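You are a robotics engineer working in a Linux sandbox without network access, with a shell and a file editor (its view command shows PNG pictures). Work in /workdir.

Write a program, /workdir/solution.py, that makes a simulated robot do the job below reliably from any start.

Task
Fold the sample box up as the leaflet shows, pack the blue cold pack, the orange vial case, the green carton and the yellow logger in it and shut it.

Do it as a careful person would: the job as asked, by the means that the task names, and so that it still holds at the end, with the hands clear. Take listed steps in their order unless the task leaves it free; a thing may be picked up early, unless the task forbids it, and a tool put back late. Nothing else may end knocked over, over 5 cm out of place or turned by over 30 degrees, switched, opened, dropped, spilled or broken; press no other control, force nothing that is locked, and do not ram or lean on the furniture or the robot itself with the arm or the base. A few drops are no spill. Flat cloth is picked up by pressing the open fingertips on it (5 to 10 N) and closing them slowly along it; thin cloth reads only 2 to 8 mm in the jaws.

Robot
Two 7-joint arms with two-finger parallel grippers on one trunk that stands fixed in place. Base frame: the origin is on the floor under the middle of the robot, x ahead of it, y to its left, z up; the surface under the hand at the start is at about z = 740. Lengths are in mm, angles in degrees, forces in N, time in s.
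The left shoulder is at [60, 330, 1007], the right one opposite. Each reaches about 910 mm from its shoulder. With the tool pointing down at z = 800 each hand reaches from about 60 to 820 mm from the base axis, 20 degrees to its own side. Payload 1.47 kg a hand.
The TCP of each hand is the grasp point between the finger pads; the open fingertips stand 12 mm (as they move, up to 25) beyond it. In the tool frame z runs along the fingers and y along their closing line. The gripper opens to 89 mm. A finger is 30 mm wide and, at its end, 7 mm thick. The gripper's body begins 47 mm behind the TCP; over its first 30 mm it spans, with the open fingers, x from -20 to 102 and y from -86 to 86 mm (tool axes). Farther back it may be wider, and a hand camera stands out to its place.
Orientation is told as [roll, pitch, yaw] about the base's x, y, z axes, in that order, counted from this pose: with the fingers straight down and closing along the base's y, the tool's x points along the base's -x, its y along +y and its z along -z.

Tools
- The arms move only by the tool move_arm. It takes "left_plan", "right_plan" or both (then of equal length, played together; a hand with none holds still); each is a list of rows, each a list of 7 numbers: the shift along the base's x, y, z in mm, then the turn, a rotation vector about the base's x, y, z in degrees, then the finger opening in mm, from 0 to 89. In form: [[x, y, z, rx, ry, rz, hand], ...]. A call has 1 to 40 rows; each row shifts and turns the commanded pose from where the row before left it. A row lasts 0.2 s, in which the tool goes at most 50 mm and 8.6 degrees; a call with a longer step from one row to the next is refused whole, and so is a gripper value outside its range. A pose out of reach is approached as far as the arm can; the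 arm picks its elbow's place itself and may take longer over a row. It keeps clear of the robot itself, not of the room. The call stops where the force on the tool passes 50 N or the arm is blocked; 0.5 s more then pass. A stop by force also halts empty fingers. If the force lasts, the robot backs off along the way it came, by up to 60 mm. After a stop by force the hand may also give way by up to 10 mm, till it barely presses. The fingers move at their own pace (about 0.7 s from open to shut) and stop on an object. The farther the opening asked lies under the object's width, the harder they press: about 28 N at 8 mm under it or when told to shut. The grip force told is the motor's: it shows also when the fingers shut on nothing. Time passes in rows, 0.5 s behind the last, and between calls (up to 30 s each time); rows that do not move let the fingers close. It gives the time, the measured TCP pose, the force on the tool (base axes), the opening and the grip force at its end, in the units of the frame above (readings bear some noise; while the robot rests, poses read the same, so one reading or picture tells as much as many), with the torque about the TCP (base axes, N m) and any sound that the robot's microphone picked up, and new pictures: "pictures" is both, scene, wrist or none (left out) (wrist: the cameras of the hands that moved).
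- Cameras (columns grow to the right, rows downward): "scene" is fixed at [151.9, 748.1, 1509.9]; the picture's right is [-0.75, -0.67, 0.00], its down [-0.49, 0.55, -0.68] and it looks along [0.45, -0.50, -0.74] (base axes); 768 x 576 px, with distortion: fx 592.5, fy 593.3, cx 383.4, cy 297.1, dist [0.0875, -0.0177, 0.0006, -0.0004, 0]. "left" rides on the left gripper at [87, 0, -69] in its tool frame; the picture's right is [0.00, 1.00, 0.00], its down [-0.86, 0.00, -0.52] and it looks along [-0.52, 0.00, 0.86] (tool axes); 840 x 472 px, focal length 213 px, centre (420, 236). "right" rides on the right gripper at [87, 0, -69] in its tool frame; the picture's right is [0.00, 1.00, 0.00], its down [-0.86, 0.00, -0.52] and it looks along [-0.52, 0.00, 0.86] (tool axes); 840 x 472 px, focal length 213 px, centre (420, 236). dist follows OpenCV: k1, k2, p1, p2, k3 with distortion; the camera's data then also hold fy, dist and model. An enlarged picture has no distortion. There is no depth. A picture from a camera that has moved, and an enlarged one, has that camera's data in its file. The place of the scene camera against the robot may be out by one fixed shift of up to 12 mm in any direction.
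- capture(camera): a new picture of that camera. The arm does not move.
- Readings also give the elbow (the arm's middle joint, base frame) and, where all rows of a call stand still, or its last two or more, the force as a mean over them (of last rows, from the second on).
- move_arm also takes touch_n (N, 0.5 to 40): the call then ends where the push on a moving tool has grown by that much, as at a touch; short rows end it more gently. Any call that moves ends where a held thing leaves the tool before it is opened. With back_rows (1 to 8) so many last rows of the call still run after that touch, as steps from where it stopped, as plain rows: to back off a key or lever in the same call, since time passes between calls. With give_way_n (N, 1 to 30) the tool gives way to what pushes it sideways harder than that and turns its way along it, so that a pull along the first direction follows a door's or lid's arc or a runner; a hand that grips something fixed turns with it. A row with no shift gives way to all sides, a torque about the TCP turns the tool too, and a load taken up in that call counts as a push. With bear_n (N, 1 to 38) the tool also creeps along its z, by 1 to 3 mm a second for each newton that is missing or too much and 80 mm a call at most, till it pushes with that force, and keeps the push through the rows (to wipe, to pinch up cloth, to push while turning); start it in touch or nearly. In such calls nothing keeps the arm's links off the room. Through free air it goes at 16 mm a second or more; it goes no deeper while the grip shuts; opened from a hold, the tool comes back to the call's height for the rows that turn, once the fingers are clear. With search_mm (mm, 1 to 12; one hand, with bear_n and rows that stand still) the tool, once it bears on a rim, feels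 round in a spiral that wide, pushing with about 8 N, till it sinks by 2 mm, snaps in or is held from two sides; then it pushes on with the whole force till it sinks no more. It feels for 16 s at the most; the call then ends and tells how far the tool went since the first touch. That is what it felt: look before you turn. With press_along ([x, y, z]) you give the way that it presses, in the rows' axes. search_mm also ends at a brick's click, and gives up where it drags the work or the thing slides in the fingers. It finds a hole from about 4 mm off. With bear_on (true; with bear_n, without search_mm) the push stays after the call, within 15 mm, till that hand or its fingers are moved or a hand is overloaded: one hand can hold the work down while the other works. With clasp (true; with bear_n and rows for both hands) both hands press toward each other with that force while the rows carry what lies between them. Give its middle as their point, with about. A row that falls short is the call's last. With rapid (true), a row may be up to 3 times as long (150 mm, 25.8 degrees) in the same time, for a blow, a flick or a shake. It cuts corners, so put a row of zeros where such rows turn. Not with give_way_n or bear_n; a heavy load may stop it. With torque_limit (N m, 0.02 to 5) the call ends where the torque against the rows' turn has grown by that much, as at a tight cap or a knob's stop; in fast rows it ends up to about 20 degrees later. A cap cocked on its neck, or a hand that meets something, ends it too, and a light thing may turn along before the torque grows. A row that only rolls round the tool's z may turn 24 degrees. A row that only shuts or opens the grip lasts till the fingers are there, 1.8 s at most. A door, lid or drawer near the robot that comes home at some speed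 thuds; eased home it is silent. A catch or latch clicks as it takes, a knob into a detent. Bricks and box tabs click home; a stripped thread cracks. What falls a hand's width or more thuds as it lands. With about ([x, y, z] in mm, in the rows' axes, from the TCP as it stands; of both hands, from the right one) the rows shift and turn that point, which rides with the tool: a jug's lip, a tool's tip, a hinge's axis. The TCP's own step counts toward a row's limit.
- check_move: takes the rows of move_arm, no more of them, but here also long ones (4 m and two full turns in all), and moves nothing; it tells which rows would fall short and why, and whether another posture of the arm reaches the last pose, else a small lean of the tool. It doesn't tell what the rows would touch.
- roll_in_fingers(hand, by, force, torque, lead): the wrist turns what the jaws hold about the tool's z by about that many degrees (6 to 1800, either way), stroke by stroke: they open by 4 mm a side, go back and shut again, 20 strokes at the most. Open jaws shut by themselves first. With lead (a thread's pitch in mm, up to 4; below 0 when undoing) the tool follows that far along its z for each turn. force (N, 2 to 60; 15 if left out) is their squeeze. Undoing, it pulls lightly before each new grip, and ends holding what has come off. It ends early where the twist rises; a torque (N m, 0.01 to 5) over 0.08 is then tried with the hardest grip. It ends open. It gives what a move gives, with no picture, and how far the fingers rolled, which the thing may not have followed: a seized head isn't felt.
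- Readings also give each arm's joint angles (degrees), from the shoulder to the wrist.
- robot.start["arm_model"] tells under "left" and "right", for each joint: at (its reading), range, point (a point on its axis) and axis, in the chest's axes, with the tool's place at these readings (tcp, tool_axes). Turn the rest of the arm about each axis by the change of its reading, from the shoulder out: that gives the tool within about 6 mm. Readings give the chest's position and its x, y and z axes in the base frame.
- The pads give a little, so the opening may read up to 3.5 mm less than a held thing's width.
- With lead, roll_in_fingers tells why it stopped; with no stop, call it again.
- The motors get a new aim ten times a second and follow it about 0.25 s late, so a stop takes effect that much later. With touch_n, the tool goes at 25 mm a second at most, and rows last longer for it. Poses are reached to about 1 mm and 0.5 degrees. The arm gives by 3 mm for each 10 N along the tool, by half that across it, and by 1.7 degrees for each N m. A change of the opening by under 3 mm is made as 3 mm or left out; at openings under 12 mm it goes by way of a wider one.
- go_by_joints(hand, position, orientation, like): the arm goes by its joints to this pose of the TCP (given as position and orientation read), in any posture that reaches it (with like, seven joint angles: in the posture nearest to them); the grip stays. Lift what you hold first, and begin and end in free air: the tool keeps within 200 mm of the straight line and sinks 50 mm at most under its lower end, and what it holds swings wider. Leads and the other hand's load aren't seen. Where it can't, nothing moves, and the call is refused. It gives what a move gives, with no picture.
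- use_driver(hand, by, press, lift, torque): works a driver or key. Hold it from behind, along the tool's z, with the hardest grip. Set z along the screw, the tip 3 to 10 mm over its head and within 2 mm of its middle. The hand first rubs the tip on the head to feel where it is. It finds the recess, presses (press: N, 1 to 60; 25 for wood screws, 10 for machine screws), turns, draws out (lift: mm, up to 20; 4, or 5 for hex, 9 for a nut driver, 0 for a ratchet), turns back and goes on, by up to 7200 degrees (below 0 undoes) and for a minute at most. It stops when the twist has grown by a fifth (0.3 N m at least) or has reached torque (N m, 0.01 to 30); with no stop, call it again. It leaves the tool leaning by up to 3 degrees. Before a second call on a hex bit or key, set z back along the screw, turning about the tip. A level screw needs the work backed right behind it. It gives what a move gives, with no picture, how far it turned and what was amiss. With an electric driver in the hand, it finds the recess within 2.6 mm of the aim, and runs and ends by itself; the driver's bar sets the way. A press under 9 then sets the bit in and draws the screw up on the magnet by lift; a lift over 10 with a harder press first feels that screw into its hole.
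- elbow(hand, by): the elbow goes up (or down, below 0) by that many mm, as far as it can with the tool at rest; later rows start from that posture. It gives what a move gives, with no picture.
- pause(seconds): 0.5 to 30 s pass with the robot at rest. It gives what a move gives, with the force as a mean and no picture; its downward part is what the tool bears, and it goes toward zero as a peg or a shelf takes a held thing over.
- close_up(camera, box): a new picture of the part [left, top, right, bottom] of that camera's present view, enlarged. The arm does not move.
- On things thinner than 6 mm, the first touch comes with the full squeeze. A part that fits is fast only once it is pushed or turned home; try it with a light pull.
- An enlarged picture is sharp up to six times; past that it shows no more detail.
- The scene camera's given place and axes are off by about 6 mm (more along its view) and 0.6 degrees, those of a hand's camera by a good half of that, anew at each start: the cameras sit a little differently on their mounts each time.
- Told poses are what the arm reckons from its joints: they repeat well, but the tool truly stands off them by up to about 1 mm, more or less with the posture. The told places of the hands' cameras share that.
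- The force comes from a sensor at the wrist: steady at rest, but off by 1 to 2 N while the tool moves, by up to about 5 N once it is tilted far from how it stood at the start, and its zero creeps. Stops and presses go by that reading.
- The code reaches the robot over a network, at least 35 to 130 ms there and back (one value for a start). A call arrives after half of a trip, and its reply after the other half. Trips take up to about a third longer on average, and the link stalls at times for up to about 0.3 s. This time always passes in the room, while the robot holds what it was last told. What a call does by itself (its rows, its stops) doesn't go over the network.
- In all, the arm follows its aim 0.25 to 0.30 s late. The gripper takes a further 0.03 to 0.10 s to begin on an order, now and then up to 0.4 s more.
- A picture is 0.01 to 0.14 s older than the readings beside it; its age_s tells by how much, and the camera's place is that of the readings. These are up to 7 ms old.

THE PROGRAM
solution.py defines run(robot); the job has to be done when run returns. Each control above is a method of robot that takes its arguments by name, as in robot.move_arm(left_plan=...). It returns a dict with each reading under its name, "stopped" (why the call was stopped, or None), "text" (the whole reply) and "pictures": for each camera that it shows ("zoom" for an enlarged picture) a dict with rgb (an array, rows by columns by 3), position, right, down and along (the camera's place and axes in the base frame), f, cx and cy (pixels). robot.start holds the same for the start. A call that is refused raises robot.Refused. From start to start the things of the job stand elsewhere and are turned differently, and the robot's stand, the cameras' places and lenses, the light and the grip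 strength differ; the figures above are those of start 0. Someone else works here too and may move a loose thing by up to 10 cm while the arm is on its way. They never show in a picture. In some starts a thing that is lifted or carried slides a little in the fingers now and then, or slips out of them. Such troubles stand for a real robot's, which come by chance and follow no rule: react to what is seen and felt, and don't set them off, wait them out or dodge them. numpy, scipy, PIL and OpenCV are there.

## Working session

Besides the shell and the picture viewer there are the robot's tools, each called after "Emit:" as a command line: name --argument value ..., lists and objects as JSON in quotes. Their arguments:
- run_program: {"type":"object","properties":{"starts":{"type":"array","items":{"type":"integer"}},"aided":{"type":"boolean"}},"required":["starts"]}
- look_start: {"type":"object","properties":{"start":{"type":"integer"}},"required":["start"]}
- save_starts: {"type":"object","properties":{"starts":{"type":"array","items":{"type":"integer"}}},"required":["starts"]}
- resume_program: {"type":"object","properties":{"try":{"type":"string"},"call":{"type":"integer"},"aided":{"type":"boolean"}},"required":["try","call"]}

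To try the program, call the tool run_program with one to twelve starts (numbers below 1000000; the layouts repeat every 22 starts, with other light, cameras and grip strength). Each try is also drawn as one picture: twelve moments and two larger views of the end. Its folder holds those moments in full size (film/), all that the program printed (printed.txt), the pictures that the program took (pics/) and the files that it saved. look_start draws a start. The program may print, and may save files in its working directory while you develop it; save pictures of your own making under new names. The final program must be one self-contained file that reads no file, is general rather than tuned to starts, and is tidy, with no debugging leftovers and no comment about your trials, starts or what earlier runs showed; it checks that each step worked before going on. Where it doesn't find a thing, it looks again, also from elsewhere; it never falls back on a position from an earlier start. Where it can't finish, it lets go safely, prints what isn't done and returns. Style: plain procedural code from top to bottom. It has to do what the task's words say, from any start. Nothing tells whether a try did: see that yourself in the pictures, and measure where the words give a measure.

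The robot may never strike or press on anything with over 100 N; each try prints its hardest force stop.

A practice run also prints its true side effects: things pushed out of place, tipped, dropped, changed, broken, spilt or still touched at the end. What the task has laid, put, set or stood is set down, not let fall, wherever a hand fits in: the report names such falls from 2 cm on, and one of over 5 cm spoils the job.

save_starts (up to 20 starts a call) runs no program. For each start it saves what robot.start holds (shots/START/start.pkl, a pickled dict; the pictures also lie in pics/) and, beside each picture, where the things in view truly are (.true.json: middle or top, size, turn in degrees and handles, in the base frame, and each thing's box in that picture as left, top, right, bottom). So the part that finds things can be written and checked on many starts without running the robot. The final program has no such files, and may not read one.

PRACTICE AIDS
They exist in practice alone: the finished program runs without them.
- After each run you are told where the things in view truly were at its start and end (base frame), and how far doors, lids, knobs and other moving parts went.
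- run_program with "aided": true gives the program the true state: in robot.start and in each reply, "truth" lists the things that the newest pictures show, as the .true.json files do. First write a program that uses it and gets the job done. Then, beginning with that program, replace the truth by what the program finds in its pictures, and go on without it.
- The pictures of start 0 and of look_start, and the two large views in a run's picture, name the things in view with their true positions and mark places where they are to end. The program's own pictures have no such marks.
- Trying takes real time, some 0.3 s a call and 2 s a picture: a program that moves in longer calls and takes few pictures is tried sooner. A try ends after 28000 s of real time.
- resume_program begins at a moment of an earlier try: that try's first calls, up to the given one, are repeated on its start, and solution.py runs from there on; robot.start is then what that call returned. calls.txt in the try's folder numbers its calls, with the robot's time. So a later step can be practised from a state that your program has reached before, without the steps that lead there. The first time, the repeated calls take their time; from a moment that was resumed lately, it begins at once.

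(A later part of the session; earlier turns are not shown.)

Emit:
run_program --starts '[20,21,118,119,120,121,122,123,124,125,126,127]'

```text
start 20: the program ran to its end; ended at 724 s after 351 calls; force stops 0; side effects: none; picture: runs/080_start20/film.png
truly, at the start (base frame, mm): sample box middle [588.0, 303.0, 741.0], turned 10.0 degrees; blue cold pack middle [578.0, -222.0, 750.0], turned 157.0 degrees; sample box inside top [587.0, 305.0, 743.0], turned 10.0 degrees; orange vial case middle [549.0, -61.0, 751.0], turned 87.0 degrees; green carton middle [790.0, -34.0, 751.0], turned 134.0 degrees; yellow logger middle [635.0, -71.0, 749.0], turned -16.0 degrees; sample box left side middle [461.0, 282.0, 741.0], turned to 0.0 degrees (shut 90.0, open 0.0); sample box left front ear middle [480.0, 176.0, 741.0], turned to -0.0 degrees (shut 90.0, open 0.0); sample box left back ear middle [443.0, 388.0, 741.0], turned to 0.0 degrees (shut 90.0, open 0.0); sample box front wall middle [606.0, 197.0, 741.0], turned to -0.0 degrees (shut 90.0, open 0.0); sample box wall top middle [611.0, 167.0, 741.0], turned to -0.0 degrees (shut 90.0, open 0.0); sample box inner wall middle [616.0, 138.0, 741.0], turned to -0.0 degrees (shut 90.0, open 0.0); sample box back wall middle [569.0, 410.0, 741.0], turned to -0.0 degrees (shut 90.0, open 0.0); sample box left lid wing middle [435.0, 495.0, 741.0], turned to 0.0 degrees (shut 90.0, open 0.0); sample box lid middle [552.0, 512.0, 741.0], turned to 0.0 degrees (shut 90.0, open 0.0); sample box right side middle [714.0, 325.0, 741.0], turned to 0.0 degrees (shut 90.0, open 0.0)
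truly, at the end (base frame, mm): sample box middle [521.0, 101.0, 741.0], turned 0.0 degrees; blue cold pack middle [482.0, 133.0, 753.0], turned -180.0 degrees; sample box inside top [521.0, 103.0, 743.0], turned 0.0 degrees; green carton middle [480.0, 73.0, 754.0], turned -180.0 degrees; yellow logger middle [566.0, 137.0, 752.0], turned -90.0 degrees; sample box wall top middle [521.0, 23.0, 795.0], turned to 88.8 degrees (shut 90.0, open 0.0); sample box front wall middle [521.0, 19.0, 768.0], turned to 89.5 degrees (shut 90.0, open 0.0); sample box inner wall middle [521.0, 26.0, 769.0], turned to 90.5 degrees (shut 90.0, open 0.0); sample box lid flap middle [521.0, 31.0, 771.0], turned to 86.9 degrees (shut 90.0, open 0.0); sample box right front ear middle [593.0, 23.0, 768.0], turned to 89.6 degrees (shut 90.0, open 0.0); sample box lid middle [521.0, 108.0, 794.0], turned to 92.8 degrees (shut 90.0, open 0.0); sample box left lid wing middle [427.0, 105.0, 774.0], turned to 99.1 degrees (shut 90.0, open 0.0); sample box left side middle [419.0, 101.0, 768.0], turned to 90.2 degrees (shut 90.0, open 0.0); sample box right lid wing middle [615.0, 105.0, 773.0], turned to 96.1 degrees (shut 90.0, open 0.0); sample box right side middle [622.0, 101.0, 768.0], turned to 89.4 degrees (shut 90.0, open 0.0); sample box left back ear middle [448.0, 180.0, 768.0], turned to 89.5 degrees (shut 90.0, open 0.0)
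truly, parts that move: sample box left side turns from 90 (shut) to 0 (open) degrees: 0 at the start, 0 to 156.4 on the way, 90.2 at the end; sample box left front ear turns from 90 (shut) to 0 (open) degrees: -0 at the start, -64.1 to 160.1 on the way, 89.6 at the end; sample box left back ear turns from 90 (shut) to 0 (open) degrees: 0 at the start, -64 to 158.7 on the way, 89.5 at the end; sample box front wall turns from 90 (shut) to 0 (open) degrees: -0 at the start, -0 to 90.6 on the way, 89.5 at the end; sample box wall top turns from 90 (shut) to 0 (open) degrees: -0 at the start, -0 to 98.3 on the way, 88.8 at the end; sample box inner wall turns from 90 (shut) to 0 (open) degrees: -0 at the start, -0 to 109.5 on the way, 90.5 at the end; sample box back wall turns from 90 (shut) to 0 (open) degrees: -0 at the start, -0.2 to 90.5 on the way, 87.7 at the end; sample box left lid wing turns from 90 (shut) to 0 (open) degrees: 0 at the start, 0 to 166.5 on the way, 99.1 at the end
The box is folded, packed and shut.

start 21: the program ran to its end; ended at 720 s after 374 calls; force stops 0; side effects: none; picture: runs/080_start21/film.png
truly, at the start (base frame, mm): sample box middle [596.0, 173.0, 741.0], turned 11.0 degrees; blue cold pack middle [674.0, -272.0, 750.0], turned -163.0 degrees; sample box inside top [596.0, 175.0, 743.0], turned 11.0 degrees; orange vial case middle [546.0, -273.0, 751.0], turned -143.0 degrees; green carton middle [720.0, -128.0, 751.0], turned -102.0 degrees; yellow logger middle [566.0, -105.0, 749.0], turned 54.0 degrees; sample box left side middle [470.0, 148.0, 741.0], turned to 0.0 degrees (shut 90.0, open 0.0); sample box left front ear middle [492.0, 43.0, 741.0], turned to -0.0 degrees (shut 90.0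, open 0.0); sample box left back ear middle [449.0, 254.0, 741.0], turned to 0.0 degrees (shut 90.0, open 0.0); sample box front wall middle [617.0, 67.0, 741.0], turned to -0.0 degrees (shut 90.0, open 0.0); sample box wall top middle [623.0, 38.0, 741.0], turned to -0.0 degrees (shut 90.0, open 0.0); sample box inner wall middle [629.0, 9.0, 741.0], turned to -0.0 degrees (shut 90.0, open 0.0); sample box back wall middle [575.0, 280.0, 741.0], turned to -0.0 degrees (shut 90.0, open 0.0); sample box left lid wing middle [439.0, 361.0, 741.0], turned to 0.0 degrees (shut 90.0, open 0.0); sample box right side middle [722.0, 199.0, 741.0], turned to 0.0 degrees (shut 90.0, open 0.0); sample box lid middle [555.0, 381.0, 741.0], turned to 0.0 degrees (shut 90.0, open 0.0)
truly, at the end (base frame, mm): sample box middle [524.0, 98.0, 741.0], turned 1.0 degrees; blue cold pack middle [483.0, 130.0, 753.0], turned -179.0 degrees; sample box inside top [524.0, 100.0, 743.0], turned 1.0 degrees; orange vial case middle [565.0, 75.0, 754.0], turned -178.0 degrees; green carton middle [481.0, 68.0, 754.0], turned -178.0 degrees; sample box wall top middle [525.0, 20.0, 794.0], turned to 90.7 degrees (shut 90.0, open 0.0); sample box front wall middle [525.0, 16.0, 768.0], turned to 89.5 degrees (shut 90.0, open 0.0); sample box inner wall middle [525.0, 24.0, 768.0], turned to 88.5 degrees (shut 90.0, open 0.0); sample box lid flap middle [525.0, 28.0, 772.0], turned to 87.3 degrees (shut 90.0, open 0.0); sample box right front ear middle [598.0, 21.0, 768.0], turned to 89.6 degrees (shut 90.0, open 0.0); sample box lid middle [524.0, 105.0, 794.0], turned to 92.4 degrees (shut 90.0, open 0.0); sample box left lid wing middle [429.0, 101.0, 774.0], turned to 97.4 degrees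 (shut 90.0, open 0.0); sample box left side middle [422.0, 97.0, 768.0], turned to 89.9 degrees (shut 90.0, open 0.0); sample box right lid wing middle [619.0, 104.0, 774.0], turned to 95.4 degrees (shut 90.0, open 0.0); sample box right side middle [626.0, 100.0, 768.0], turned to 89.3 degrees (shut 90.0, open 0.0); sample box left back ear middle [450.0, 176.0, 768.0], turned to 89.5 degrees (shut 90.0, open 0.0)
truly, parts that move: sample box left side turns from 90 (shut) to 0 (open) degrees: 0 at the start, 0 to 156.4 on the way, 89.9 at the end; sample box left front ear turns from 90 (shut) to 0 (open) degrees: -0 at the start, -64.1 to 158.5 on the way, 89.6 at the end; sample box left back ear turns from 90 (shut) to 0 (open) degrees: 0 at the start, -64 to 158.2 on the way, 89.5 at the end; sample box front wall turns from 90 (shut) to 0 (open) degrees: -0 at the start, -0 to 90.6 on the way, 89.5 at the end; sample box wall top turns from 90 (shut) to 0 (open) degrees: -0 at the start, -0 to 98.3 on the way, 90.7 at the end; sample box inner wall turns from 90 (shut) to 0 (open) degrees: -0 at the start, -0 to 108.7 on the way, 88.5 at the end; sample box back wall turns from 90 (shut) to 0 (open) degrees: -0 at the start, -0.4 to 90.5 on the way, 87.6 at the end; sample box left lid wing turns from 90 (shut) to 0 (open) degrees: 0 at the start, 0 to 164 on the way, 97.4 at the end
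The box is folded, packed and shut.

start 118: the program ran to its end; ended at 770 s after 387 calls; force stops 0; side effects: none; picture: runs/080_start118/film.png
truly, at the start (base frame, mm): sample box middle [478.0, 212.0, 741.0], turned 36.0 degrees; blue cold pack middle [482.0, -88.0, 750.0], turned 39.0 degrees; sample box inside top [477.0, 214.0, 743.0], turned 36.0 degrees; orange vial case middle [522.0, -257.0, 751.0], turned -25.0 degrees; green carton middle [400.0, -224.0, 751.0], turned 0.0 degrees; yellow logger middle [579.0, -121.0, 749.0], turned -95.0 degrees; sample box left side middle [375.0, 137.0, 741.0], turned to 0.0 degrees (shut 90.0, open 0.0); sample box left front ear middle [438.0, 50.0, 741.0], turned to -0.0 degrees (shut 90.0, open 0.0); sample box back wall middle [415.0, 300.0, 741.0], turned to -0.0 degrees (shut 90.0, open 0.0); sample box left back ear middle [311.0, 224.0, 741.0], turned to 0.0 degrees (shut 90.0, open 0.0); sample box front wall middle [542.0, 125.0, 741.0], turned to -0.0 degrees (shut 90.0, open 0.0); sample box wall top middle [560.0, 101.0, 741.0], turned to -0.0 degrees (shut 90.0, open 0.0); sample box inner wall middle [577.0, 77.0, 741.0], turned to -0.0 degrees (shut 90.0, open 0.0); sample box right side middle [582.0, 288.0, 741.0], turned to 0.0 degrees (shut 90.0, open 0.0); sample box lid middle [354.0, 383.0, 741.0], turned to -0.0 degrees (shut 90.0, open 0.0); sample box left lid wing middle [257.0, 317.0, 741.0], turned to 0.0 degrees (shut 90.0, open 0.0)
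truly, at the end (base frame, mm): sample box middle [521.0, 101.0, 741.0], turned 0.0 degrees; sample box inside top [521.0, 102.0, 743.0], turned 0.0 degrees; orange vial case middle [565.0, 73.0, 754.0], turned -1.0 degrees; green carton middle [479.0, 70.0, 754.0], turned 0.0 degrees; sample box wall top middle [521.0, 22.0, 794.0], turned to 92.0 degrees (shut 90.0, open 0.0); sample box front wall middle [521.0, 19.0, 768.0], turned to 89.5 degrees (shut 90.0, open 0.0); sample box inner wall middle [521.0, 26.0, 768.0], turned to 87.2 degrees (shut 90.0, open 0.0); sample box lid flap middle [521.0, 30.0, 770.0], turned to 86.5 degrees (shut 90.0, open 0.0); sample box right front ear middle [593.0, 22.0, 768.0], turned to 89.6 degrees (shut 90.0, open 0.0); sample box lid middle [521.0, 108.0, 793.0], turned to 93.2 degrees (shut 90.0, open 0.0); sample box left lid wing middle [428.0, 105.0, 773.0], turned to 100.0 degrees (shut 90.0, open 0.0); sample box left side middle [420.0, 101.0, 768.0], turned to 90.0 degrees (shut 90.0, open 0.0); sample box right lid wing middle [616.0, 104.0, 773.0], turned to 95.6 degrees (shut 90.0, open 0.0); sample box right side middle [623.0, 100.0, 768.0], turned to 89.6 degrees (shut 90.0, open 0.0); sample box left back ear middle [450.0, 180.0, 768.0], turned to 89.5 degrees (shut 90.0, open 0.0); sample box back wall middle [522.0, 183.0, 768.0], turned to 87.7 degrees (shut 90.0, open 0.0)
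truly, parts that move: sample box left side turns from 90 (shut) to 0 (open) degrees: 0 at the start, 0 to 156.6 on the way, 90 at the end; sample box left front ear turns from 90 (shut) to 0 (open) degrees: -0 at the start, -64.7 to 159.7 on the way, 89.6 at the end; sample box back wall turns from 90 (shut) to 0 (open) degrees: -0 at the start, -0.6 to 90.5 on the way, 87.7 at the end; sample box left back ear turns from 90 (shut) to 0 (open) degrees: 0 at the start, -64.7 to 159.1 on the way, 89.5 at the end; sample box front wall turns from 90 (shut) to 0 (open) degrees: -0 at the start, -0 to 90.6 on the way, 89.5 at the end; sample box wall top turns from 90 (shut) to 0 (open) degrees: -0 at the start, -0 to 98.3 on the way, 92 at the end; sample box inner wall turns from 90 (shut) to 0 (open) degrees: -0 at the start, -0 to 108.9 on the way, 87.2 at the end; sample box right side turns from 90 (shut) to 0 (open) degrees: 0 at the start, 0 to 146.6 on the way, 89.6 at the end
The box is folded, packed and shut.

start 119: the program ran to its end; ended at 738 s after 373 calls; force stops 0; side effects: none; picture: runs/080_start119/film.png
truly, at the start (base frame, mm): sample box middle [533.0, 197.0, 741.0], turned 3.0 degrees; blue cold pack middle [535.0, -140.0, 750.0], turned 177.0 degrees; sample box inside top [533.0, 199.0, 743.0], turned 3.0 degrees; orange vial case middle [677.0, -252.0, 751.0], turned -3.0 degrees; green carton middle [734.0, -71.0, 751.0], turned 94.0 degrees; yellow logger middle [482.0, -61.0, 749.0], turned -122.0 degrees; sample box left side middle [405.0, 190.0, 741.0], turned to 0.0 degrees (shut 90.0, open 0.0); sample box left back ear middle [399.0, 297.0, 741.0], turned to 0.0 degrees (shut 90.0, open 0.0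); sample box back wall middle [527.0, 305.0, 741.0], turned to -0.0 degrees (shut 90.0, open 0.0); sample box left front ear middle [411.0, 83.0, 741.0], turned to -0.0 degrees (shut 90.0, open 0.0); sample box left lid wing middle [404.0, 405.0, 741.0], turned to 0.0 degrees (shut 90.0, open 0.0); sample box front wall middle [539.0, 89.0, 741.0], turned to -0.0 degrees (shut 90.0, open 0.0); sample box lid middle [521.0, 408.0, 741.0], turned to 0.0 degrees (shut 90.0, open 0.0); sample box wall top middle [541.0, 59.0, 741.0], turned to -0.0 degrees (shut 90.0, open 0.0); sample box right side middle [661.0, 204.0, 741.0], turned to 0.0 degrees (shut 90.0, open 0.0); sample box right back ear middle [655.0, 311.0, 741.0], turned to 0.0 degrees (shut 90.0, open 0.0)
truly, at the end (base frame, mm): sample box middle [521.0, 102.0, 741.0], turned -2.0 degrees; sample box inside top [521.0, 103.0, 743.0], turned -2.0 degrees; orange vial case middle [562.0, 74.0, 754.0], turned -2.0 degrees; green carton middle [477.0, 73.0, 754.0], turned -2.0 degrees; sample box wall top middle [518.0, 23.0, 794.0], turned to 92.8 degrees (shut 90.0, open 0.0); sample box front wall middle [518.0, 20.0, 768.0], turned to 89.5 degrees (shut 90.0, open 0.0); sample box inner wall middle [518.0, 27.0, 768.0], turned to 86.4 degrees (shut 90.0, open 0.0); sample box lid flap middle [518.0, 31.0, 770.0], turned to 86.5 degrees (shut 90.0, open 0.0); sample box right front ear middle [590.0, 20.0, 768.0], turned to 89.6 degrees (shut 90.0, open 0.0); sample box lid middle [521.0, 109.0, 793.0], turned to 93.2 degrees (shut 90.0, open 0.0); sample box left lid wing middle [428.0, 109.0, 773.0], turned to 99.3 degrees (shut 90.0, open 0.0); sample box left side middle [420.0, 106.0, 768.0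], turned to 90.0 degrees (shut 90.0, open 0.0); sample box right lid wing middle [616.0, 102.0, 773.0], turned to 95.3 degrees (shut 90.0, open 0.0); sample box right side middle [623.0, 97.0, 768.0], turned to 89.8 degrees (shut 90.0, open 0.0); sample box left back ear middle [452.0, 183.0, 768.0], turned to 89.5 degrees (shut 90.0, open 0.0); sample box back wall middle [525.0, 184.0, 768.0], turned to 87.7 degrees (shut 90.0, open 0.0)
truly, parts that move: sample box left side turns from 90 (shut) to 0 (open) degrees: 0 at the start, 0 to 155.9 on the way, 90 at the end; sample box left back ear turns from 90 (shut) to 0 (open) degrees: 0 at the start, -62.3 to 157.6 on the way, 89.5 at the end; sample box back wall turns from 90 (shut) to 0 (open) degrees: -0 at the start, -0.4 to 90.5 on the way, 87.7 at the end; sample box left front ear turns from 90 (shut) to 0 (open) degrees: -0 at the start, -62.4 to 158.7 on the way, 89.6 at the end; sample box left lid wing turns from 90 (shut) to 0 (open) degrees: 0 at the start, 0 to 166.8 on the way, 99.3 at the end; sample box front wall turns from 90 (shut) to 0 (open) degrees: -0 at the start, -0 to 90.6 on the way, 89.5 at the end; sample box lid turns from 90 (shut) to 0 (open) degrees: 0 at the start, -0.1 to 93.2 on the way, 93.2 at the end; sample box wall top turns from 90 (shut) to 0 (open) degrees: -0 at the start, -0 to 97.9 on the way, 92.8 at the end
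The box is folded, packed and shut.

start 120: the program ran to its end; ended at 713 s after 357 calls; force stops 0; side effects: none; picture: runs/080_start120/film.png
truly, at the start (base frame, mm): sample box middle [598.0, 76.0, 741.0], turned -5.0 degrees; blue cold pack middle [768.0, -186.0, 750.0], turned 35.0 degrees; sample box inside top [598.0, 77.0, 743.0], turned -5.0 degrees; orange vial case middle [507.0, -241.0, 751.0], turned 26.0 degrees; green carton middle [631.0, -201.0, 751.0], turned 147.0 degrees; yellow logger middle [538.0, -358.0, 749.0], turned -131.0 degrees; sample box left side middle [471.0, 86.0, 741.0], turned to 0.0 degrees (shut 90.0, open 0.0); sample box left back ear middle [479.0, 193.0, 741.0], turned to 0.0 degrees (shut 90.0, open 0.0); sample box left front ear middle [462.0, -21.0, 741.0], turned to -0.0 degrees (shut 90.0, open 0.0); sample box left lid wing middle [499.0, 299.0, 741.0], turned to 0.0 degrees (shut 90.0, open 0.0); sample box back wall middle [607.0, 183.0, 741.0], turned to -0.0 degrees (shut 90.0, open 0.0); sample box front wall middle [589.0, -32.0, 741.0], turned to -0.0 degrees (shut 90.0, open 0.0); sample box wall top middle [587.0, -62.0, 741.0], turned to -0.0 degrees (shut 90.0, open 0.0); sample box inner wall middle [585.0, -91.0, 741.0], turned to -0.0 degrees (shut 90.0, open 0.0); sample box lid middle [615.0, 286.0, 741.0], turned to 0.0 degrees (shut 90.0, open 0.0)
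truly, at the end (base frame, mm): sample box middle [523.0, 103.0, 741.0], turned 0.0 degrees; blue cold pack middle [482.0, 134.0, 753.0], turned -1.0 degrees; sample box inside top [523.0, 105.0, 743.0], turned 0.0 degrees; green carton middle [481.0, 73.0, 754.0], turned 179.0 degrees; sample box wall top middle [522.0, 24.0, 794.0], turned to 92.9 degrees (shut 90.0, open 0.0); sample box front wall middle [522.0, 21.0, 768.0], turned to 89.5 degrees (shut 90.0, open 0.0); sample box inner wall middle [522.0, 28.0, 768.0], turned to 86.3 degrees (shut 90.0, open 0.0); sample box lid flap middle [522.0, 33.0, 769.0], turned to 86.1 degrees (shut 90.0, open 0.0); sample box right front ear middle [595.0, 24.0, 768.0], turned to 89.6 degrees (shut 90.0, open 0.0); sample box lid middle [523.0, 110.0, 793.0], turned to 93.7 degrees (shut 90.0, open 0.0); sample box left lid wing middle [429.0, 108.0, 772.0], turned to 99.9 degrees (shut 90.0, open 0.0); sample box left side middle [421.0, 104.0, 768.0], turned to 90.1 degrees (shut 90.0, open 0.0); sample box right lid wing middle [618.0, 106.0, 772.0], turned to 95.6 degrees (shut 90.0, open 0.0); sample box right side middle [625.0, 102.0, 768.0], turned to 89.8 degrees (shut 90.0, open 0.0); sample box left back ear middle [451.0, 182.0, 768.0], turned to 89.5 degrees (shut 90.0, open 0.0); sample box back wall middle [524.0, 186.0, 768.0], turned to 87.7 degrees (shut 90.0, open 0.0)
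truly, parts that move: sample box left side turns from 90 (shut) to 0 (open) degrees: 0 at the start, 0 to 155.9 on the way, 90.1 at the end; sample box left back ear turns from 90 (shut) to 0 (open) degrees: 0 at the start, -62.4 to 158.9 on the way, 89.5 at the end; sample box left front ear turns from 90 (shut) to 0 (open) degrees: -0 at the start, -62.5 to 159.3 on the way, 89.6 at the end; sample box left lid wing turns from 90 (shut) to 0 (open) degrees: 0 at the start, 0 to 167.7 on the way, 99.9 at the end; sample box back wall turns from 90 (shut) to 0 (open) degrees: -0 at the start, -0.4 to 90.5 on the way, 87.7 at the end; sample box front wall turns from 90 (shut) to 0 (open) degrees: -0 at the start, -0 to 90.6 on the way, 89.5 at the end; sample box wall top turns from 90 (shut) to 0 (open) degrees: -0 at the start, -0 to 98.3 on the way, 92.9 at the end; sample box inner wall turns from 90 (shut) to 0 (open) degrees: -0 at the start, -0 to 109.1 on the way, 86.3 at the end
The box is folded, packed and shut.

start 121: the program ran to its end; ended at 710 s after 359 calls; force stops 0; side effects: none; picture: runs/080_start121/film.png
truly, at the start (base frame, mm): sample box middle [650.0, 103.0, 741.0], turned 34.0 degrees; blue cold pack middle [496.0, -368.0, 750.0], turned -47.0 degrees; sample box inside top [649.0, 104.0, 743.0], turned 34.0 degrees; orange vial case middle [490.0, -168.0, 751.0], turned -170.0 degrees; green carton middle [783.0, -329.0, 751.0], turned -160.0 degrees; yellow logger middle [721.0, -183.0, 749.0], turned -2.0 degrees; sample box left back ear middle [484.0, 121.0, 741.0], turned to 0.0 degrees (shut 90.0, open 0.0); sample box left side middle [544.0, 31.0, 741.0], turned to 0.0 degrees (shut 90.0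, open 0.0); sample box back wall middle [590.0, 193.0, 741.0], turned to -0.0 degrees (shut 90.0, open 0.0); sample box left lid wing middle [433.0, 215.0, 741.0], turned to 0.0 degrees (shut 90.0, open 0.0); sample box lid middle [532.0, 278.0, 741.0], turned to -0.0 degrees (shut 90.0, open 0.0); sample box left front ear middle [604.0, -58.0, 741.0], turned to -0.0 degrees (shut 90.0, open 0.0); sample box front wall middle [710.0, 13.0, 741.0], turned to -0.0 degrees (shut 90.0, open 0.0); sample box right back ear middle [696.0, 263.0, 741.0], turned to 0.0 degrees (shut 90.0, open 0.0); sample box wall top middle [727.0, -12.0, 741.0], turned to -0.0 degrees (shut 90.0, open 0.0); sample box lid flap middle [477.0, 360.0, 741.0], turned to 0.0 degrees (shut 90.0, open 0.0)
truly, at the end (base frame, mm): sample box middle [522.0, 98.0, 741.0], turned 0.0 degrees; sample box inside top [522.0, 100.0, 743.0], turned 0.0 degrees; green carton middle [479.0, 69.0, 754.0], turned -179.0 degrees; yellow logger middle [567.0, 136.0, 752.0], turned -90.0 degrees; sample box wall top middle [523.0, 20.0, 794.0], turned to 92.4 degrees (shut 90.0, open 0.0); sample box front wall middle [523.0, 16.0, 768.0], turned to 89.5 degrees (shut 90.0, open 0.0); sample box inner wall middle [523.0, 24.0, 768.0], turned to 86.8 degrees (shut 90.0, open 0.0); sample box lid flap middle [523.0, 28.0, 770.0], turned to 86.5 degrees (shut 90.0, open 0.0); sample box right front ear middle [595.0, 20.0, 768.0], turned to 89.6 degrees (shut 90.0, open 0.0); sample box lid middle [522.0, 105.0, 793.0], turned to 93.2 degrees (shut 90.0, open 0.0); sample box left lid wing middle [429.0, 102.0, 773.0], turned to 99.8 degrees (shut 90.0, open 0.0); sample box left side middle [421.0, 98.0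, 768.0], turned to 90.5 degrees (shut 90.0, open 0.0); sample box right lid wing middle [618.0, 102.0, 773.0], turned to 94.7 degrees (shut 90.0, open 0.0); sample box right side middle [624.0, 98.0, 768.0], turned to 89.7 degrees (shut 90.0, open 0.0); sample box left back ear middle [450.0, 177.0, 768.0], turned to 89.5 degrees (shut 90.0, open 0.0); sample box back wall middle [522.0, 181.0, 768.0], turned to 87.7 degrees (shut 90.0, open 0.0)
truly, parts that move: sample box left back ear turns from 90 (shut) to 0 (open) degrees: 0 at the start, -65.3 to 158.5 on the way, 89.5 at the end; sample box left side turns from 90 (shut) to 0 (open) degrees: 0 at the start, 0 to 156.8 on the way, 90.5 at the end; sample box back wall turns from 90 (shut) to 0 (open) degrees: -0 at the start, -0.4 to 90.5 on the way, 87.7 at the end; sample box left lid wing turns from 90 (shut) to 0 (open) degrees: 0 at the start, -0.3 to 167.7 on the way, 99.8 at the end; sample box lid turns from 90 (shut) to 0 (open) degrees: -0 at the start, -0.1 to 93.2 on the way, 93.2 at the end; sample box left front ear turns from 90 (shut) to 0 (open) degrees: -0 at the start, -65.3 to 159.8 on the way, 89.6 at the end; sample box front wall turns from 90 (shut) to 0 (open) degrees: -0 at the start, -0 to 90.6 on the way, 89.5 at the end; sample box right back ear turns from 90 (shut) to 0 (open) degrees: 0 at the start, -27.9 to 157.6 on the way, 89.5 at the end
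The box is folded, packed and shut.

start 122: the program ran to its end; ended at 739 s after 372 calls; force stops 0; side effects: none; picture: runs/080_start122/film.png
truly, at the start (base frame, mm): sample box middle [644.0, 158.0, 741.0], turned 12.0 degrees; blue cold pack middle [471.0, -207.0, 750.0], turned 90.0 degrees; sample box inside top [644.0, 160.0, 743.0], turned 12.0 degrees; orange vial case middle [582.0, -134.0, 751.0], turned 67.0 degrees; green carton middle [674.0, -107.0, 751.0], turned -29.0 degrees; yellow logger middle [719.0, -210.0, 749.0], turned 161.0 degrees; sample box left side middle [519.0, 131.0, 741.0], turned to 0.0 degrees (shut 90.0, open 0.0); sample box left back ear middle [497.0, 236.0, 741.0], turned to 0.0 degrees (shut 90.0, open 0.0); sample box left front ear middle [542.0, 26.0, 741.0], turned to -0.0 degrees (shut 90.0, open 0.0); sample box left lid wing middle [485.0, 343.0, 741.0], turned to 0.0 degrees (shut 90.0, open 0.0); sample box back wall middle [622.0, 264.0, 741.0], turned to -0.0 degrees (shut 90.0, open 0.0); sample box front wall middle [667.0, 52.0, 741.0], turned to -0.0 degrees (shut 90.0, open 0.0); sample box wall top middle [673.0, 23.0, 741.0], turned to -0.0 degrees (shut 90.0, open 0.0); sample box inner wall middle [679.0, -6.0, 741.0], turned to -0.0 degrees (shut 90.0, open 0.0); sample box lid middle [600.0, 365.0, 741.0], turned to 0.0 degrees (shut 90.0, open 0.0); sample box right side middle [770.0, 185.0, 741.0], turned to 0.0 degrees (shut 90.0, open 0.0)
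truly, at the end (base frame, mm): sample box middle [523.0, 102.0, 741.0], turned 1.0 degrees; sample box inside top [523.0, 104.0, 743.0], turned 1.0 degrees; green carton middle [480.0, 72.0, 754.0], turned 1.0 degrees; yellow logger middle [568.0, 139.0, 752.0], turned 91.0 degrees; sample box wall top middle [524.0, 24.0, 794.0], turned to 91.1 degrees (shut 90.0, open 0.0); sample box front wall middle [524.0, 20.0, 768.0], turned to 89.5 degrees (shut 90.0, open 0.0); sample box inner wall middle [524.0, 28.0, 768.0], turned to 88.2 degrees (shut 90.0, open 0.0); sample box lid flap middle [524.0, 32.0, 770.0], turned to 86.6 degrees (shut 90.0, open 0.0); sample box right front ear middle [597.0, 25.0, 768.0], turned to 89.6 degrees (shut 90.0, open 0.0); sample box lid middle [523.0, 109.0, 793.0], turned to 93.2 degrees (shut 90.0, open 0.0); sample box left lid wing middle [430.0, 105.0, 773.0], turned to 99.1 degrees (shut 90.0, open 0.0); sample box left side middle [422.0, 101.0, 768.0], turned to 90.2 degrees (shut 90.0, open 0.0); sample box right lid wing middle [618.0, 107.0, 773.0], turned to 95.5 degrees (shut 90.0, open 0.0); sample box right side middle [625.0, 103.0, 768.0], turned to 89.4 degrees (shut 90.0, open 0.0); sample box left back ear middle [450.0, 180.0, 768.0], turned to 89.5 degrees (shut 90.0, open 0.0); sample box back wall middle [522.0, 185.0, 768.0], turned to 87.7 degrees (shut 90.0, open 0.0)
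truly, parts that move: sample box left side turns from 90 (shut) to 0 (open) degrees: 0 at the start, 0 to 155.8 on the way, 90.2 at the end; sample box left back ear turns from 90 (shut) to 0 (open) degrees: 0 at the start, -62 to 158.4 on the way, 89.5 at the end; sample box left front ear turns from 90 (shut) to 0 (open) degrees: -0 at the start, -62 to 158.3 on the way, 89.6 at the end; sample box left lid wing turns from 90 (shut) to 0 (open) degrees: 0 at the start, -0.4 to 166.5 on the way, 99.1 at the end; sample box back wall turns from 90 (shut) to 0 (open) degrees: -0 at the start, -0.3 to 90.5 on the way, 87.7 at the end; sample box front wall turns from 90 (shut) to 0 (open) degrees: -0 at the start, -0 to 90.6 on the way, 89.5 at the end; sample box wall top turns from 90 (shut) to 0 (open) degrees: -0 at the start, -0 to 98.3 on the way, 91.1 at the end; sample box inner wall turns from 90 (shut) to 0 (open) degrees: -0 at the start, -0 to 108.8 on the way, 88.2 at the end
The box is folded, packed and shut.

start 123: the program ran to its end; ended at 717 s after 364 calls; force stops 0; side effects: none; picture: runs/080_start123/film.png
truly, at the start (base frame, mm): sample box middle [614.0, 238.0, 741.0], turned 6.0 degrees; blue cold pack middle [632.0, -161.0, 750.0], turned 133.0 degrees; sample box inside top [614.0, 240.0, 743.0], turned 6.0 degrees; orange vial case middle [637.0, -349.0, 751.0], turned 85.0 degrees; green carton middle [784.0, -194.0, 751.0], turned 6.0 degrees; yellow logger middle [604.0, -51.0, 749.0], turned -58.0 degrees; sample box left side middle [487.0, 224.0, 741.0], turned to 0.0 degrees (shut 90.0, open 0.0); sample box left front ear middle [499.0, 117.0, 741.0], turned to -0.0 degrees (shut 90.0,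 open 0.0); sample box left back ear middle [476.0, 331.0, 741.0], turned to 0.0 degrees (shut 90.0, open 0.0); sample box front wall middle [626.0, 130.0, 741.0], turned to -0.0 degrees (shut 90.0, open 0.0); sample box back wall middle [603.0, 346.0, 741.0], turned to -0.0 degrees (shut 90.0, open 0.0); sample box wall top middle [629.0, 101.0, 741.0], turned to -0.0 degrees (shut 90.0, open 0.0); sample box left lid wing middle [475.0, 439.0, 741.0], turned to 0.0 degrees (shut 90.0, open 0.0); sample box inner wall middle [632.0, 72.0, 741.0], turned to -0.0 degrees (shut 90.0, open 0.0)
truly, at the end (base frame, mm): sample box middle [524.0, 103.0, 741.0], turned 0.0 degrees; blue cold pack middle [486.0, 135.0, 753.0], turned -179.0 degrees; sample box inside top [524.0, 105.0, 743.0], turned 0.0 degrees; orange vial case middle [565.0, 78.0, 754.0], turned 0.0 degrees; green carton middle [481.0, 74.0, 754.0], turned 1.0 degrees; sample box wall top middle [525.0, 24.0, 794.0], turned to 91.5 degrees (shut 90.0, open 0.0); sample box front wall middle [525.0, 21.0, 768.0], turned to 89.5 degrees (shut 90.0, open 0.0); sample box inner wall middle [525.0, 28.0, 768.0], turned to 87.7 degrees (shut 90.0, open 0.0); sample box lid flap middle [524.0, 33.0, 770.0], turned to 86.5 degrees (shut 90.0, open 0.0); sample box right front ear middle [597.0, 25.0, 768.0], turned to 89.6 degrees (shut 90.0, open 0.0); sample box lid middle [524.0, 110.0, 793.0], turned to 93.3 degrees (shut 90.0, open 0.0); sample box left lid wing middle [431.0, 106.0, 773.0], turned to 100.0 degrees (shut 90.0, open 0.0); sample box left side middle [423.0, 102.0, 768.0], turned to 90.3 degrees (shut 90.0, open 0.0); sample box right lid wing middle [619.0, 108.0, 773.0], turned to 95.8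 degrees (shut 90.0, open 0.0); sample box right side middle [626.0, 104.0, 768.0], turned to 89.6 degrees (shut 90.0, open 0.0); sample box left back ear middle [452.0, 181.0, 768.0], turned to 89.5 degrees (shut 90.0, open 0.0)
truly, parts that move: sample box left side turns from 90 (shut) to 0 (open) degrees: 0 at the start, 0 to 156.3 on the way, 90.3 at the end; sample box left front ear turns from 90 (shut) to 0 (open) degrees: -0 at the start, -63.5 to 158.5 on the way, 89.6 at the end; sample box left back ear turns from 90 (shut) to 0 (open) degrees: 0 at the start, -63.5 to 157.5 on the way, 89.5 at the end; sample box front wall turns from 90 (shut) to 0 (open) degrees: -0 at the start, -0 to 90.6 on the way, 89.5 at the end; sample box back wall turns from 90 (shut) to 0 (open) degrees: -0 at the start, -0.4 to 90.5 on the way, 87.7 at the end; sample box wall top turns from 90 (shut) to 0 (open) degrees: -0 at the start, -0 to 98.4 on the way, 91.5 at the end; sample box left lid wing turns from 90 (shut) to 0 (open) degrees: 0 at the start, -0.9 to 168 on the way, 100 at the end; sample box inner wall turns from 90 (shut) to 0 (open) degrees: -0 at the start, -0.3 to 108.7 on the way, 87.7 at the end
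The box is folded, packed and shut.

start 124: the program ran to its end; ended at 710 s after 360 calls; force stops 0; side effects: none; picture: runs/080_start124/film.png
truly, at the start (base frame, mm): sample box middle [596.0, 205.0, 741.0], turned 24.0 degrees; blue cold pack middle [560.0, -101.0, 750.0], turned -107.0 degrees; sample box inside top [595.0, 206.0, 743.0], turned 24.0 degrees; orange vial case middle [777.0, -74.0, 751.0], turned -134.0 degrees; green carton middle [457.0, -140.0, 751.0], turned -46.0 degrees; yellow logger middle [673.0, -67.0, 749.0], turned 120.0 degrees; sample box left side middle [479.0, 152.0, 741.0], turned to 0.0 degrees (shut 90.0, open 0.0); sample box left back ear middle [435.0, 249.0, 741.0], turned to 0.0 degrees (shut 90.0, open 0.0); sample box left front ear middle [524.0, 54.0, 741.0], turned to -0.0 degrees (shut 90.0, open 0.0); sample box left lid wing middle [400.0, 351.0, 741.0], turned to 0.0 degrees (shut 90.0, open 0.0); sample box back wall middle [551.0, 303.0, 741.0], turned to -0.0 degrees (shut 90.0, open 0.0); sample box front wall middle [641.0, 106.0, 741.0], turned to -0.0 degrees (shut 90.0, open 0.0); sample box lid middle [509.0, 397.0, 741.0], turned to 0.0 degrees (shut 90.0, open 0.0); sample box wall top middle [653.0, 79.0, 741.0], turned to -0.0 degrees (shut 90.0, open 0.0); sample box inner wall middle [666.0, 52.0, 741.0], turned to -0.0 degrees (shut 90.0, open 0.0); sample box right side middle [713.0, 258.0, 741.0], turned to 0.0 degrees (shut 90.0, open 0.0)
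truly, at the end (base frame, mm): sample box middle [523.0, 101.0, 741.0], turned 0.0 degrees; sample box inside top [523.0, 102.0, 743.0], turned 0.0 degrees; orange vial case middle [564.0, 75.0, 754.0], turned 179.0 degrees; yellow logger middle [569.0, 136.0, 752.0], turned 90.0 degrees; sample box wall top middle [522.0, 22.0, 794.0], turned to 91.3 degrees (shut 90.0, open 0.0); sample box front wall middle [522.0, 19.0, 768.0], turned to 89.5 degrees (shut 90.0, open 0.0); sample box inner wall middle [522.0, 26.0, 768.0], turned to 88.0 degrees (shut 90.0, open 0.0); sample box lid flap middle [522.0, 30.0, 770.0], turned to 86.6 degrees (shut 90.0, open 0.0); sample box right front ear middle [594.0, 22.0, 768.0], turned to 89.6 degrees (shut 90.0, open 0.0); sample box lid middle [523.0, 108.0, 793.0], turned to 93.1 degrees (shut 90.0, open 0.0); sample box left lid wing middle [429.0, 105.0, 773.0], turned to 98.5 degrees (shut 90.0, open 0.0); sample box left side middle [421.0, 101.0, 768.0], turned to 90.0 degrees (shut 90.0, open 0.0); sample box right lid wing middle [618.0, 104.0, 773.0], turned to 95.2 degrees (shut 90.0, open 0.0); sample box right side middle [624.0, 100.0, 768.0], turned to 89.5 degrees (shut 90.0, open 0.0); sample box left back ear middle [451.0, 180.0, 768.0], turned to 89.5 degrees (shut 90.0, open 0.0); sample box back wall middle [523.0, 183.0, 768.0], turned to 87.7 degrees (shut 90.0, open 0.0)
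truly, parts that move: sample box left side turns from 90 (shut) to 0 (open) degrees: 0 at the start, 0 to 156.2 on the way, 90 at the end; sample box left back ear turns from 90 (shut) to 0 (open) degrees: 0 at the start, -63.3 to 159.6 on the way, 89.5 at the end; sample box left front ear turns from 90 (shut) to 0 (open) degrees: -0 at the start, -63.4 to 159.4 on the way, 89.6 at the end; sample box left lid wing turns from 90 (shut) to 0 (open) degrees: 0 at the start, 0 to 165.6 on the way, 98.5 at the end; sample box back wall turns from 90 (shut) to 0 (open) degrees: -0 at the start, -0.4 to 90.5 on the way, 87.7 at the end; sample box front wall turns from 90 (shut) to 0 (open) degrees: -0 at the start, -0 to 90.6 on the way, 89.5 at the end; sample box lid turns from 90 (shut) to 0 (open) degrees: 0 at the start, -0.4 to 93.1 on the way, 93.1 at the end; sample box wall top turns from 90 (shut) to 0 (open) degrees: -0 at the start, -0 to 98.3 on the way, 91.3 at the end
The box is folded, packed and shut.

start 125: the program ran to its end; ended at 734 s after 366 calls; force stops 0; side effects: none; picture: runs/080_start125/film.png
truly, at the start (base frame, mm): sample box middle [618.0, 61.0, 741.0], turned 14.0 degrees; blue cold pack middle [573.0, -275.0, 750.0], turned -154.0 degrees; sample box inside top [618.0, 62.0, 743.0], turned 14.0 degrees; orange vial case middle [832.0, -109.0, 751.0], turned 53.0 degrees; green carton middle [712.0, -212.0, 751.0], turned -51.0 degrees; yellow logger middle [678.0, -340.0, 749.0], turned -115.0 degrees; sample box left back ear middle [468.0, 134.0, 741.0], turned to 0.0 degrees (shut 90.0, open 0.0); sample box left side middle [494.0, 30.0, 741.0], turned to 0.0 degrees (shut 90.0, open 0.0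); sample box left lid wing middle [453.0, 241.0, 741.0], turned to 0.0 degrees (shut 90.0, open 0.0); sample box back wall middle [592.0, 166.0, 741.0], turned to -0.0 degrees (shut 90.0, open 0.0); sample box left front ear middle [520.0, -74.0, 741.0], turned to -0.0 degrees (shut 90.0, open 0.0); sample box lid middle [568.0, 266.0, 741.0], turned to 0.0 degrees (shut 90.0, open 0.0); sample box front wall middle [644.0, -44.0, 741.0], turned to -0.0 degrees (shut 90.0, open 0.0); sample box wall top middle [652.0, -73.0, 741.0], turned to -0.0 degrees (shut 90.0, open 0.0); sample box inner wall middle [659.0, -102.0, 741.0], turned to -0.0 degrees (shut 90.0, open 0.0); sample box right back ear middle [717.0, 196.0, 741.0], turned to 0.0 degrees (shut 90.0, open 0.0)
truly, at the end (base frame, mm): sample box middle [522.0, 96.0, 741.0], turned 0.0 degrees; blue cold pack middle [481.0, 128.0, 753.0], turned -179.0 degrees; sample box inside top [522.0, 98.0, 743.0], turned 0.0 degrees; green carton middle [477.0, 67.0, 754.0], turned 1.0 degrees; yellow logger middle [566.0, 132.0, 752.0], turned -90.0 degrees; sample box wall top middle [522.0, 18.0, 794.0], turned to 91.9 degrees (shut 90.0, open 0.0); sample box front wall middle [522.0, 14.0, 768.0], turned to 89.5 degrees (shut 90.0, open 0.0); sample box inner wall middle [522.0, 22.0, 768.0], turned to 87.3 degrees (shut 90.0, open 0.0); sample box lid flap middle [522.0, 26.0, 771.0], turned to 87.0 degrees (shut 90.0, open 0.0); sample box right front ear middle [594.0, 18.0, 768.0], turned to 89.6 degrees (shut 90.0, open 0.0); sample box lid middle [522.0, 103.0, 794.0], turned to 92.8 degrees (shut 90.0, open 0.0); sample box left lid wing middle [428.0, 100.0, 774.0], turned to 99.0 degrees (shut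 90.0, open 0.0); sample box left side middle [420.0, 96.0, 768.0], turned to 90.5 degrees (shut 90.0, open 0.0); sample box right lid wing middle [616.0, 101.0, 774.0], turned to 96.3 degrees (shut 90.0, open 0.0); sample box right side middle [623.0, 97.0, 768.0], turned to 90.1 degrees (shut 90.0, open 0.0); sample box left back ear middle [449.0, 174.0, 768.0], turned to 89.7 degrees (shut 90.0, open 0.0)
truly, parts that move: sample box left back ear turns from 90 (shut) to 0 (open) degrees: 0 at the start, -60.2 to 160.3 on the way, 89.7 at the end; sample box left side turns from 90 (shut) to 0 (open) degrees: 0 at the start, 0 to 155.2 on the way, 90.5 at the end; sample box left lid wing turns from 90 (shut) to 0 (open) degrees: 0 at the start, 0 to 166.2 on the way, 99 at the end; sample box back wall turns from 90 (shut) to 0 (open) degrees: -0 at the start, -0.1 to 90.6 on the way, 87.7 at the end; sample box left front ear turns from 90 (shut) to 0 (open) degrees: -0 at the start, -60.2 to 161.8 on the way, 89.6 at the end; sample box lid turns from 90 (shut) to 0 (open) degrees: 0 at the start, -0.3 to 92.8 on the way, 92.8 at the end; sample box front wall turns from 90 (shut) to 0 (open) degrees: -0 at the start, -0 to 90.6 on the way, 89.5 at the end; sample box wall top turns from 90 (shut) to 0 (open) degrees: -0 at the start, -0 to 98.3 on the way, 91.9 at the end
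The box is folded, packed and shut.

start 126: the program ran to its end; ended at 728 s after 372 calls; force stops 0; side effects: none; picture: runs/080_start126/film.png
truly, at the start (base frame, mm): sample box middle [579.0, 56.0, 741.0], turned -31.0 degrees; blue cold pack middle [673.0, -195.0, 750.0], turned -113.0 degrees; sample box inside top [579.0, 57.0, 743.0], turned -31.0 degrees; orange vial case middle [776.0, -221.0, 751.0], turned -175.0 degrees; green carton middle [776.0, -100.0, 751.0], turned -72.0 degrees; yellow logger middle [524.0, -207.0, 749.0], turned -61.0 degrees; sample box left front ear middle [414.0, 29.0, 741.0], turned to -0.0 degrees (shut 90.0, open 0.0); sample box left side middle [468.0, 121.0, 741.0], turned to 0.0 degrees (shut 90.0, open 0.0); sample box inner wall middle [493.0, -88.0, 741.0], turned to -0.0 degrees (shut 90.0, open 0.0); sample box wall top middle [508.0, -63.0, 741.0], turned to -0.0 degrees (shut 90.0, open 0.0); sample box front wall middle [523.0, -37.0, 741.0], turned to -0.0 degrees (shut 90.0, open 0.0); sample box left back ear middle [524.0, 214.0, 741.0], turned to 0.0 degrees (shut 90.0, open 0.0); sample box right front ear middle [634.0, -102.0, 741.0], turned to -0.0 degrees (shut 90.0, open 0.0); sample box back wall middle [634.0, 149.0, 741.0], turned to -0.0 degrees (shut 90.0, open 0.0)
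truly, at the end (base frame, mm): sample box middle [522.0, 102.0, 741.0], turned 0.0 degrees; blue cold pack middle [483.0, 133.0, 753.0], turned -179.0 degrees; sample box inside top [522.0, 104.0, 743.0], turned 0.0 degrees; orange vial case middle [566.0, 76.0, 754.0], turned -179.0 degrees; green carton middle [480.0, 71.0, 754.0], turned 1.0 degrees; sample box wall top middle [523.0, 24.0, 795.0], turned to 90.0 degrees (shut 90.0, open 0.0); sample box front wall middle [523.0, 20.0, 768.0], turned to 89.5 degrees (shut 90.0, open 0.0); sample box inner wall middle [523.0, 27.0, 768.0], turned to 89.2 degrees (shut 90.0, open 0.0); sample box lid flap middle [523.0, 32.0, 770.0], turned to 86.7 degrees (shut 90.0, open 0.0); sample box right front ear middle [596.0, 24.0, 768.0], turned to 89.6 degrees (shut 90.0, open 0.0); sample box lid middle [522.0, 109.0, 793.0], turned to 93.1 degrees (shut 90.0, open 0.0); sample box left lid wing middle [429.0, 105.0, 773.0], turned to 98.7 degrees (shut 90.0, open 0.0); sample box left side middle [421.0, 101.0, 768.0], turned to 90.1 degrees (shut 90.0, open 0.0); sample box right lid wing middle [617.0, 107.0, 773.0], turned to 95.4 degrees (shut 90.0, open 0.0); sample box right side middle [624.0, 103.0, 768.0], turned to 89.4 degrees (shut 90.0, open 0.0); sample box left back ear middle [450.0, 180.0, 768.0], turned to 89.5 degrees (shut 90.0, open 0.0)
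truly, parts that move: sample box left front ear turns from 90 (shut) to 0 (open) degrees: -0 at the start, -68.1 to 160.7 on the way, 89.6 at the end; sample box left side turns from 90 (shut) to 0 (open) degrees: 0 at the start, 0 to 157.6 on the way, 90.1 at the end; sample box inner wall turns from 90 (shut) to 0 (open) degrees: -0 at the start, -0 to 109.4 on the way, 89.2 at the end; sample box wall top turns from 90 (shut) to 0 (open) degrees: -0 at the start, -0 to 97.6 on the way, 90 at the end; sample box front wall turns from 90 (shut) to 0 (open) degrees: -0 at the start, -0 to 90.6 on the way, 89.5 at the end; sample box left back ear turns from 90 (shut) to 0 (open) degrees: 0 at the start, -68 to 159.7 on the way, 89.5 at the end; sample box right front ear turns from 90 (shut) to 0 (open) degrees: -0 at the start, -27.9 to 157.7 on the way, 89.6 at the end; sample box back wall turns from 90 (shut) to 0 (open) degrees: -0 at the start, -0.3 to 90.5 on the way, 87.7 at the end
The box is folded, packed and shut.

start 127: the program ran to its end; ended at 760 s after 373 calls; force stops 0; side effects: none; picture: runs/080_start127/film.png
truly, at the start (base frame, mm): sample box middle [562.0, 330.0, 741.0], turned 0.0 degrees; blue cold pack middle [593.0, 0.0, 750.0], turned -107.0 degrees; sample box inside top [562.0, 332.0, 743.0], turned 0.0 degrees; orange vial case middle [475.0, -64.0, 751.0], turned 23.0 degrees; green carton middle [747.0, 14.0, 751.0], turned 145.0 degrees; yellow logger middle [715.0, -94.0, 749.0], turned 125.0 degrees; sample box left front ear middle [435.0, 222.0, 741.0], turned to -0.0 degrees (shut 90.0, open 0.0); sample box left side middle [434.0, 330.0, 741.0], turned to 0.0 degrees (shut 90.0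, open 0.0); sample box left back ear middle [433.0, 437.0, 741.0], turned to 0.0 degrees (shut 90.0, open 0.0); sample box front wall middle [563.0, 222.0, 741.0], turned to -0.0 degrees (shut 90.0, open 0.0); sample box wall top middle [563.0, 192.0, 741.0], turned to -0.0 degrees (shut 90.0, open 0.0); sample box inner wall middle [563.0, 163.0, 741.0], turned to -0.0 degrees (shut 90.0, open 0.0); sample box back wall middle [561.0, 439.0, 741.0], turned to -0.0 degrees (shut 90.0, open 0.0); sample box left lid wing middle [443.0, 544.0, 741.0], turned to 0.0 degrees (shut 90.0, open 0.0)
truly, at the end (base frame, mm): sample box middle [524.0, 99.0, 741.0], turned 0.0 degrees; sample box inside top [524.0, 101.0, 743.0], turned 0.0 degrees; green carton middle [481.0, 70.0, 754.0], turned 180.0 degrees; yellow logger middle [569.0, 135.0, 752.0], turned 89.0 degrees; sample box wall top middle [523.0, 21.0, 794.0], turned to 92.5 degrees (shut 90.0, open 0.0); sample box front wall middle [523.0, 18.0, 768.0], turned to 89.5 degrees (shut 90.0, open 0.0); sample box inner wall middle [523.0, 25.0, 768.0], turned to 86.7 degrees (shut 90.0, open 0.0); sample box lid flap middle [523.0, 29.0, 770.0], turned to 86.5 degrees (shut 90.0, open 0.0); sample box right front ear middle [595.0, 20.0, 768.0], turned to 89.6 degrees (shut 90.0, open 0.0); sample box lid middle [524.0, 106.0, 793.0], turned to 93.3 degrees (shut 90.0, open 0.0); sample box left lid wing middle [430.0, 104.0, 773.0], turned to 100.0 degrees (shut 90.0, open 0.0); sample box left side middle [422.0, 100.0, 768.0], turned to 89.9 degrees (shut 90.0, open 0.0); sample box right lid wing middle [619.0, 103.0, 773.0], turned to 95.1 degrees (shut 90.0, open 0.0); sample box right side middle [625.0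, 99.0, 768.0], turned to 89.8 degrees (shut 90.0, open 0.0); sample box left back ear middle [452.0, 178.0, 768.0], turned to 89.5 degrees (shut 90.0, open 0.0); sample box back wall middle [524.0, 182.0, 768.0], turned to 87.7 degrees (shut 90.0, open 0.0)
truly, parts that move: sample box left front ear turns from 90 (shut) to 0 (open) degrees: -0 at the start, -63.3 to 158.3 on the way, 89.6 at the end; sample box left side turns from 90 (shut) to 0 (open) degrees: 0 at the start, 0 to 156.2 on the way, 89.9 at the end; sample box left back ear turns from 90 (shut) to 0 (open) degrees: 0 at the start, -63.3 to 160.2 on the way, 89.5 at the end; sample box front wall turns from 90 (shut) to 0 (open) degrees: -0 at the start, -0.1 to 90.6 on the way, 89.5 at the end; sample box wall top turns from 90 (shut) to 0 (open) degrees: -0 at the start, -0 to 98.4 on the way, 92.5 at the end; sample box inner wall turns from 90 (shut) to 0 (open) degrees: -0 at the start, -0 to 108.9 on the way, 86.7 at the end; sample box back wall turns from 90 (shut) to 0 (open) degrees: -0 at the start, -0.4 to 90.5 on the way, 87.7 at the end; sample box left lid wing turns from 90 (shut) to 0 (open) degrees: 0 at the start, 0 to 167.8 on the way, 100 at the end
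The box is folded, packed and shut.
```

```bash
cd /workdir; ls runs/080_start20 runs/080_start20/film; ls runs/080_start20/pics | grep png | tail -n 8; python3 - <<'E'
import glob,cv2,numpy as np
ds=sorted(glob.glob('/workdir/runs/080_*'),key=lambda d:int(d.split('start')[-1]))
out=[]
for d in ds:
    p=sorted(glob.glob(d+'/pics/*right.png'),key=lambda f:int(f.split('/')[-1].split('_')[0]))
    im=cv2.imread(p[-4])[60:380,200:640].copy(); cv2.putText(im,d.split('_')[-1]+' '+p[-4].split('/')[-1],(4,16),0,.5,(255,255,255),1); out.append(im)
cv2.imwrite('/workdir/tmp/a.png',np.vstack([np.hstack(out[i:i+4]) for i in range(0,12,4)]))
E
```

```text
runs/080_start20:
calls.txt
film
film.png
pics
printed.txt
solution.py

runs/080_start20/film:
00_0s.png
01_23s.png
02_65s.png
03_88s.png
04_117s.png
05_157s.png
06_227s.png
07_282s.png
08_356s.png
09_446s.png
10_616s.png
11_724s.png
367_right.png
369_right.png
371_right.png
373_right.png
375_right.png
383_right.png
386_right.png
398_right.png
```

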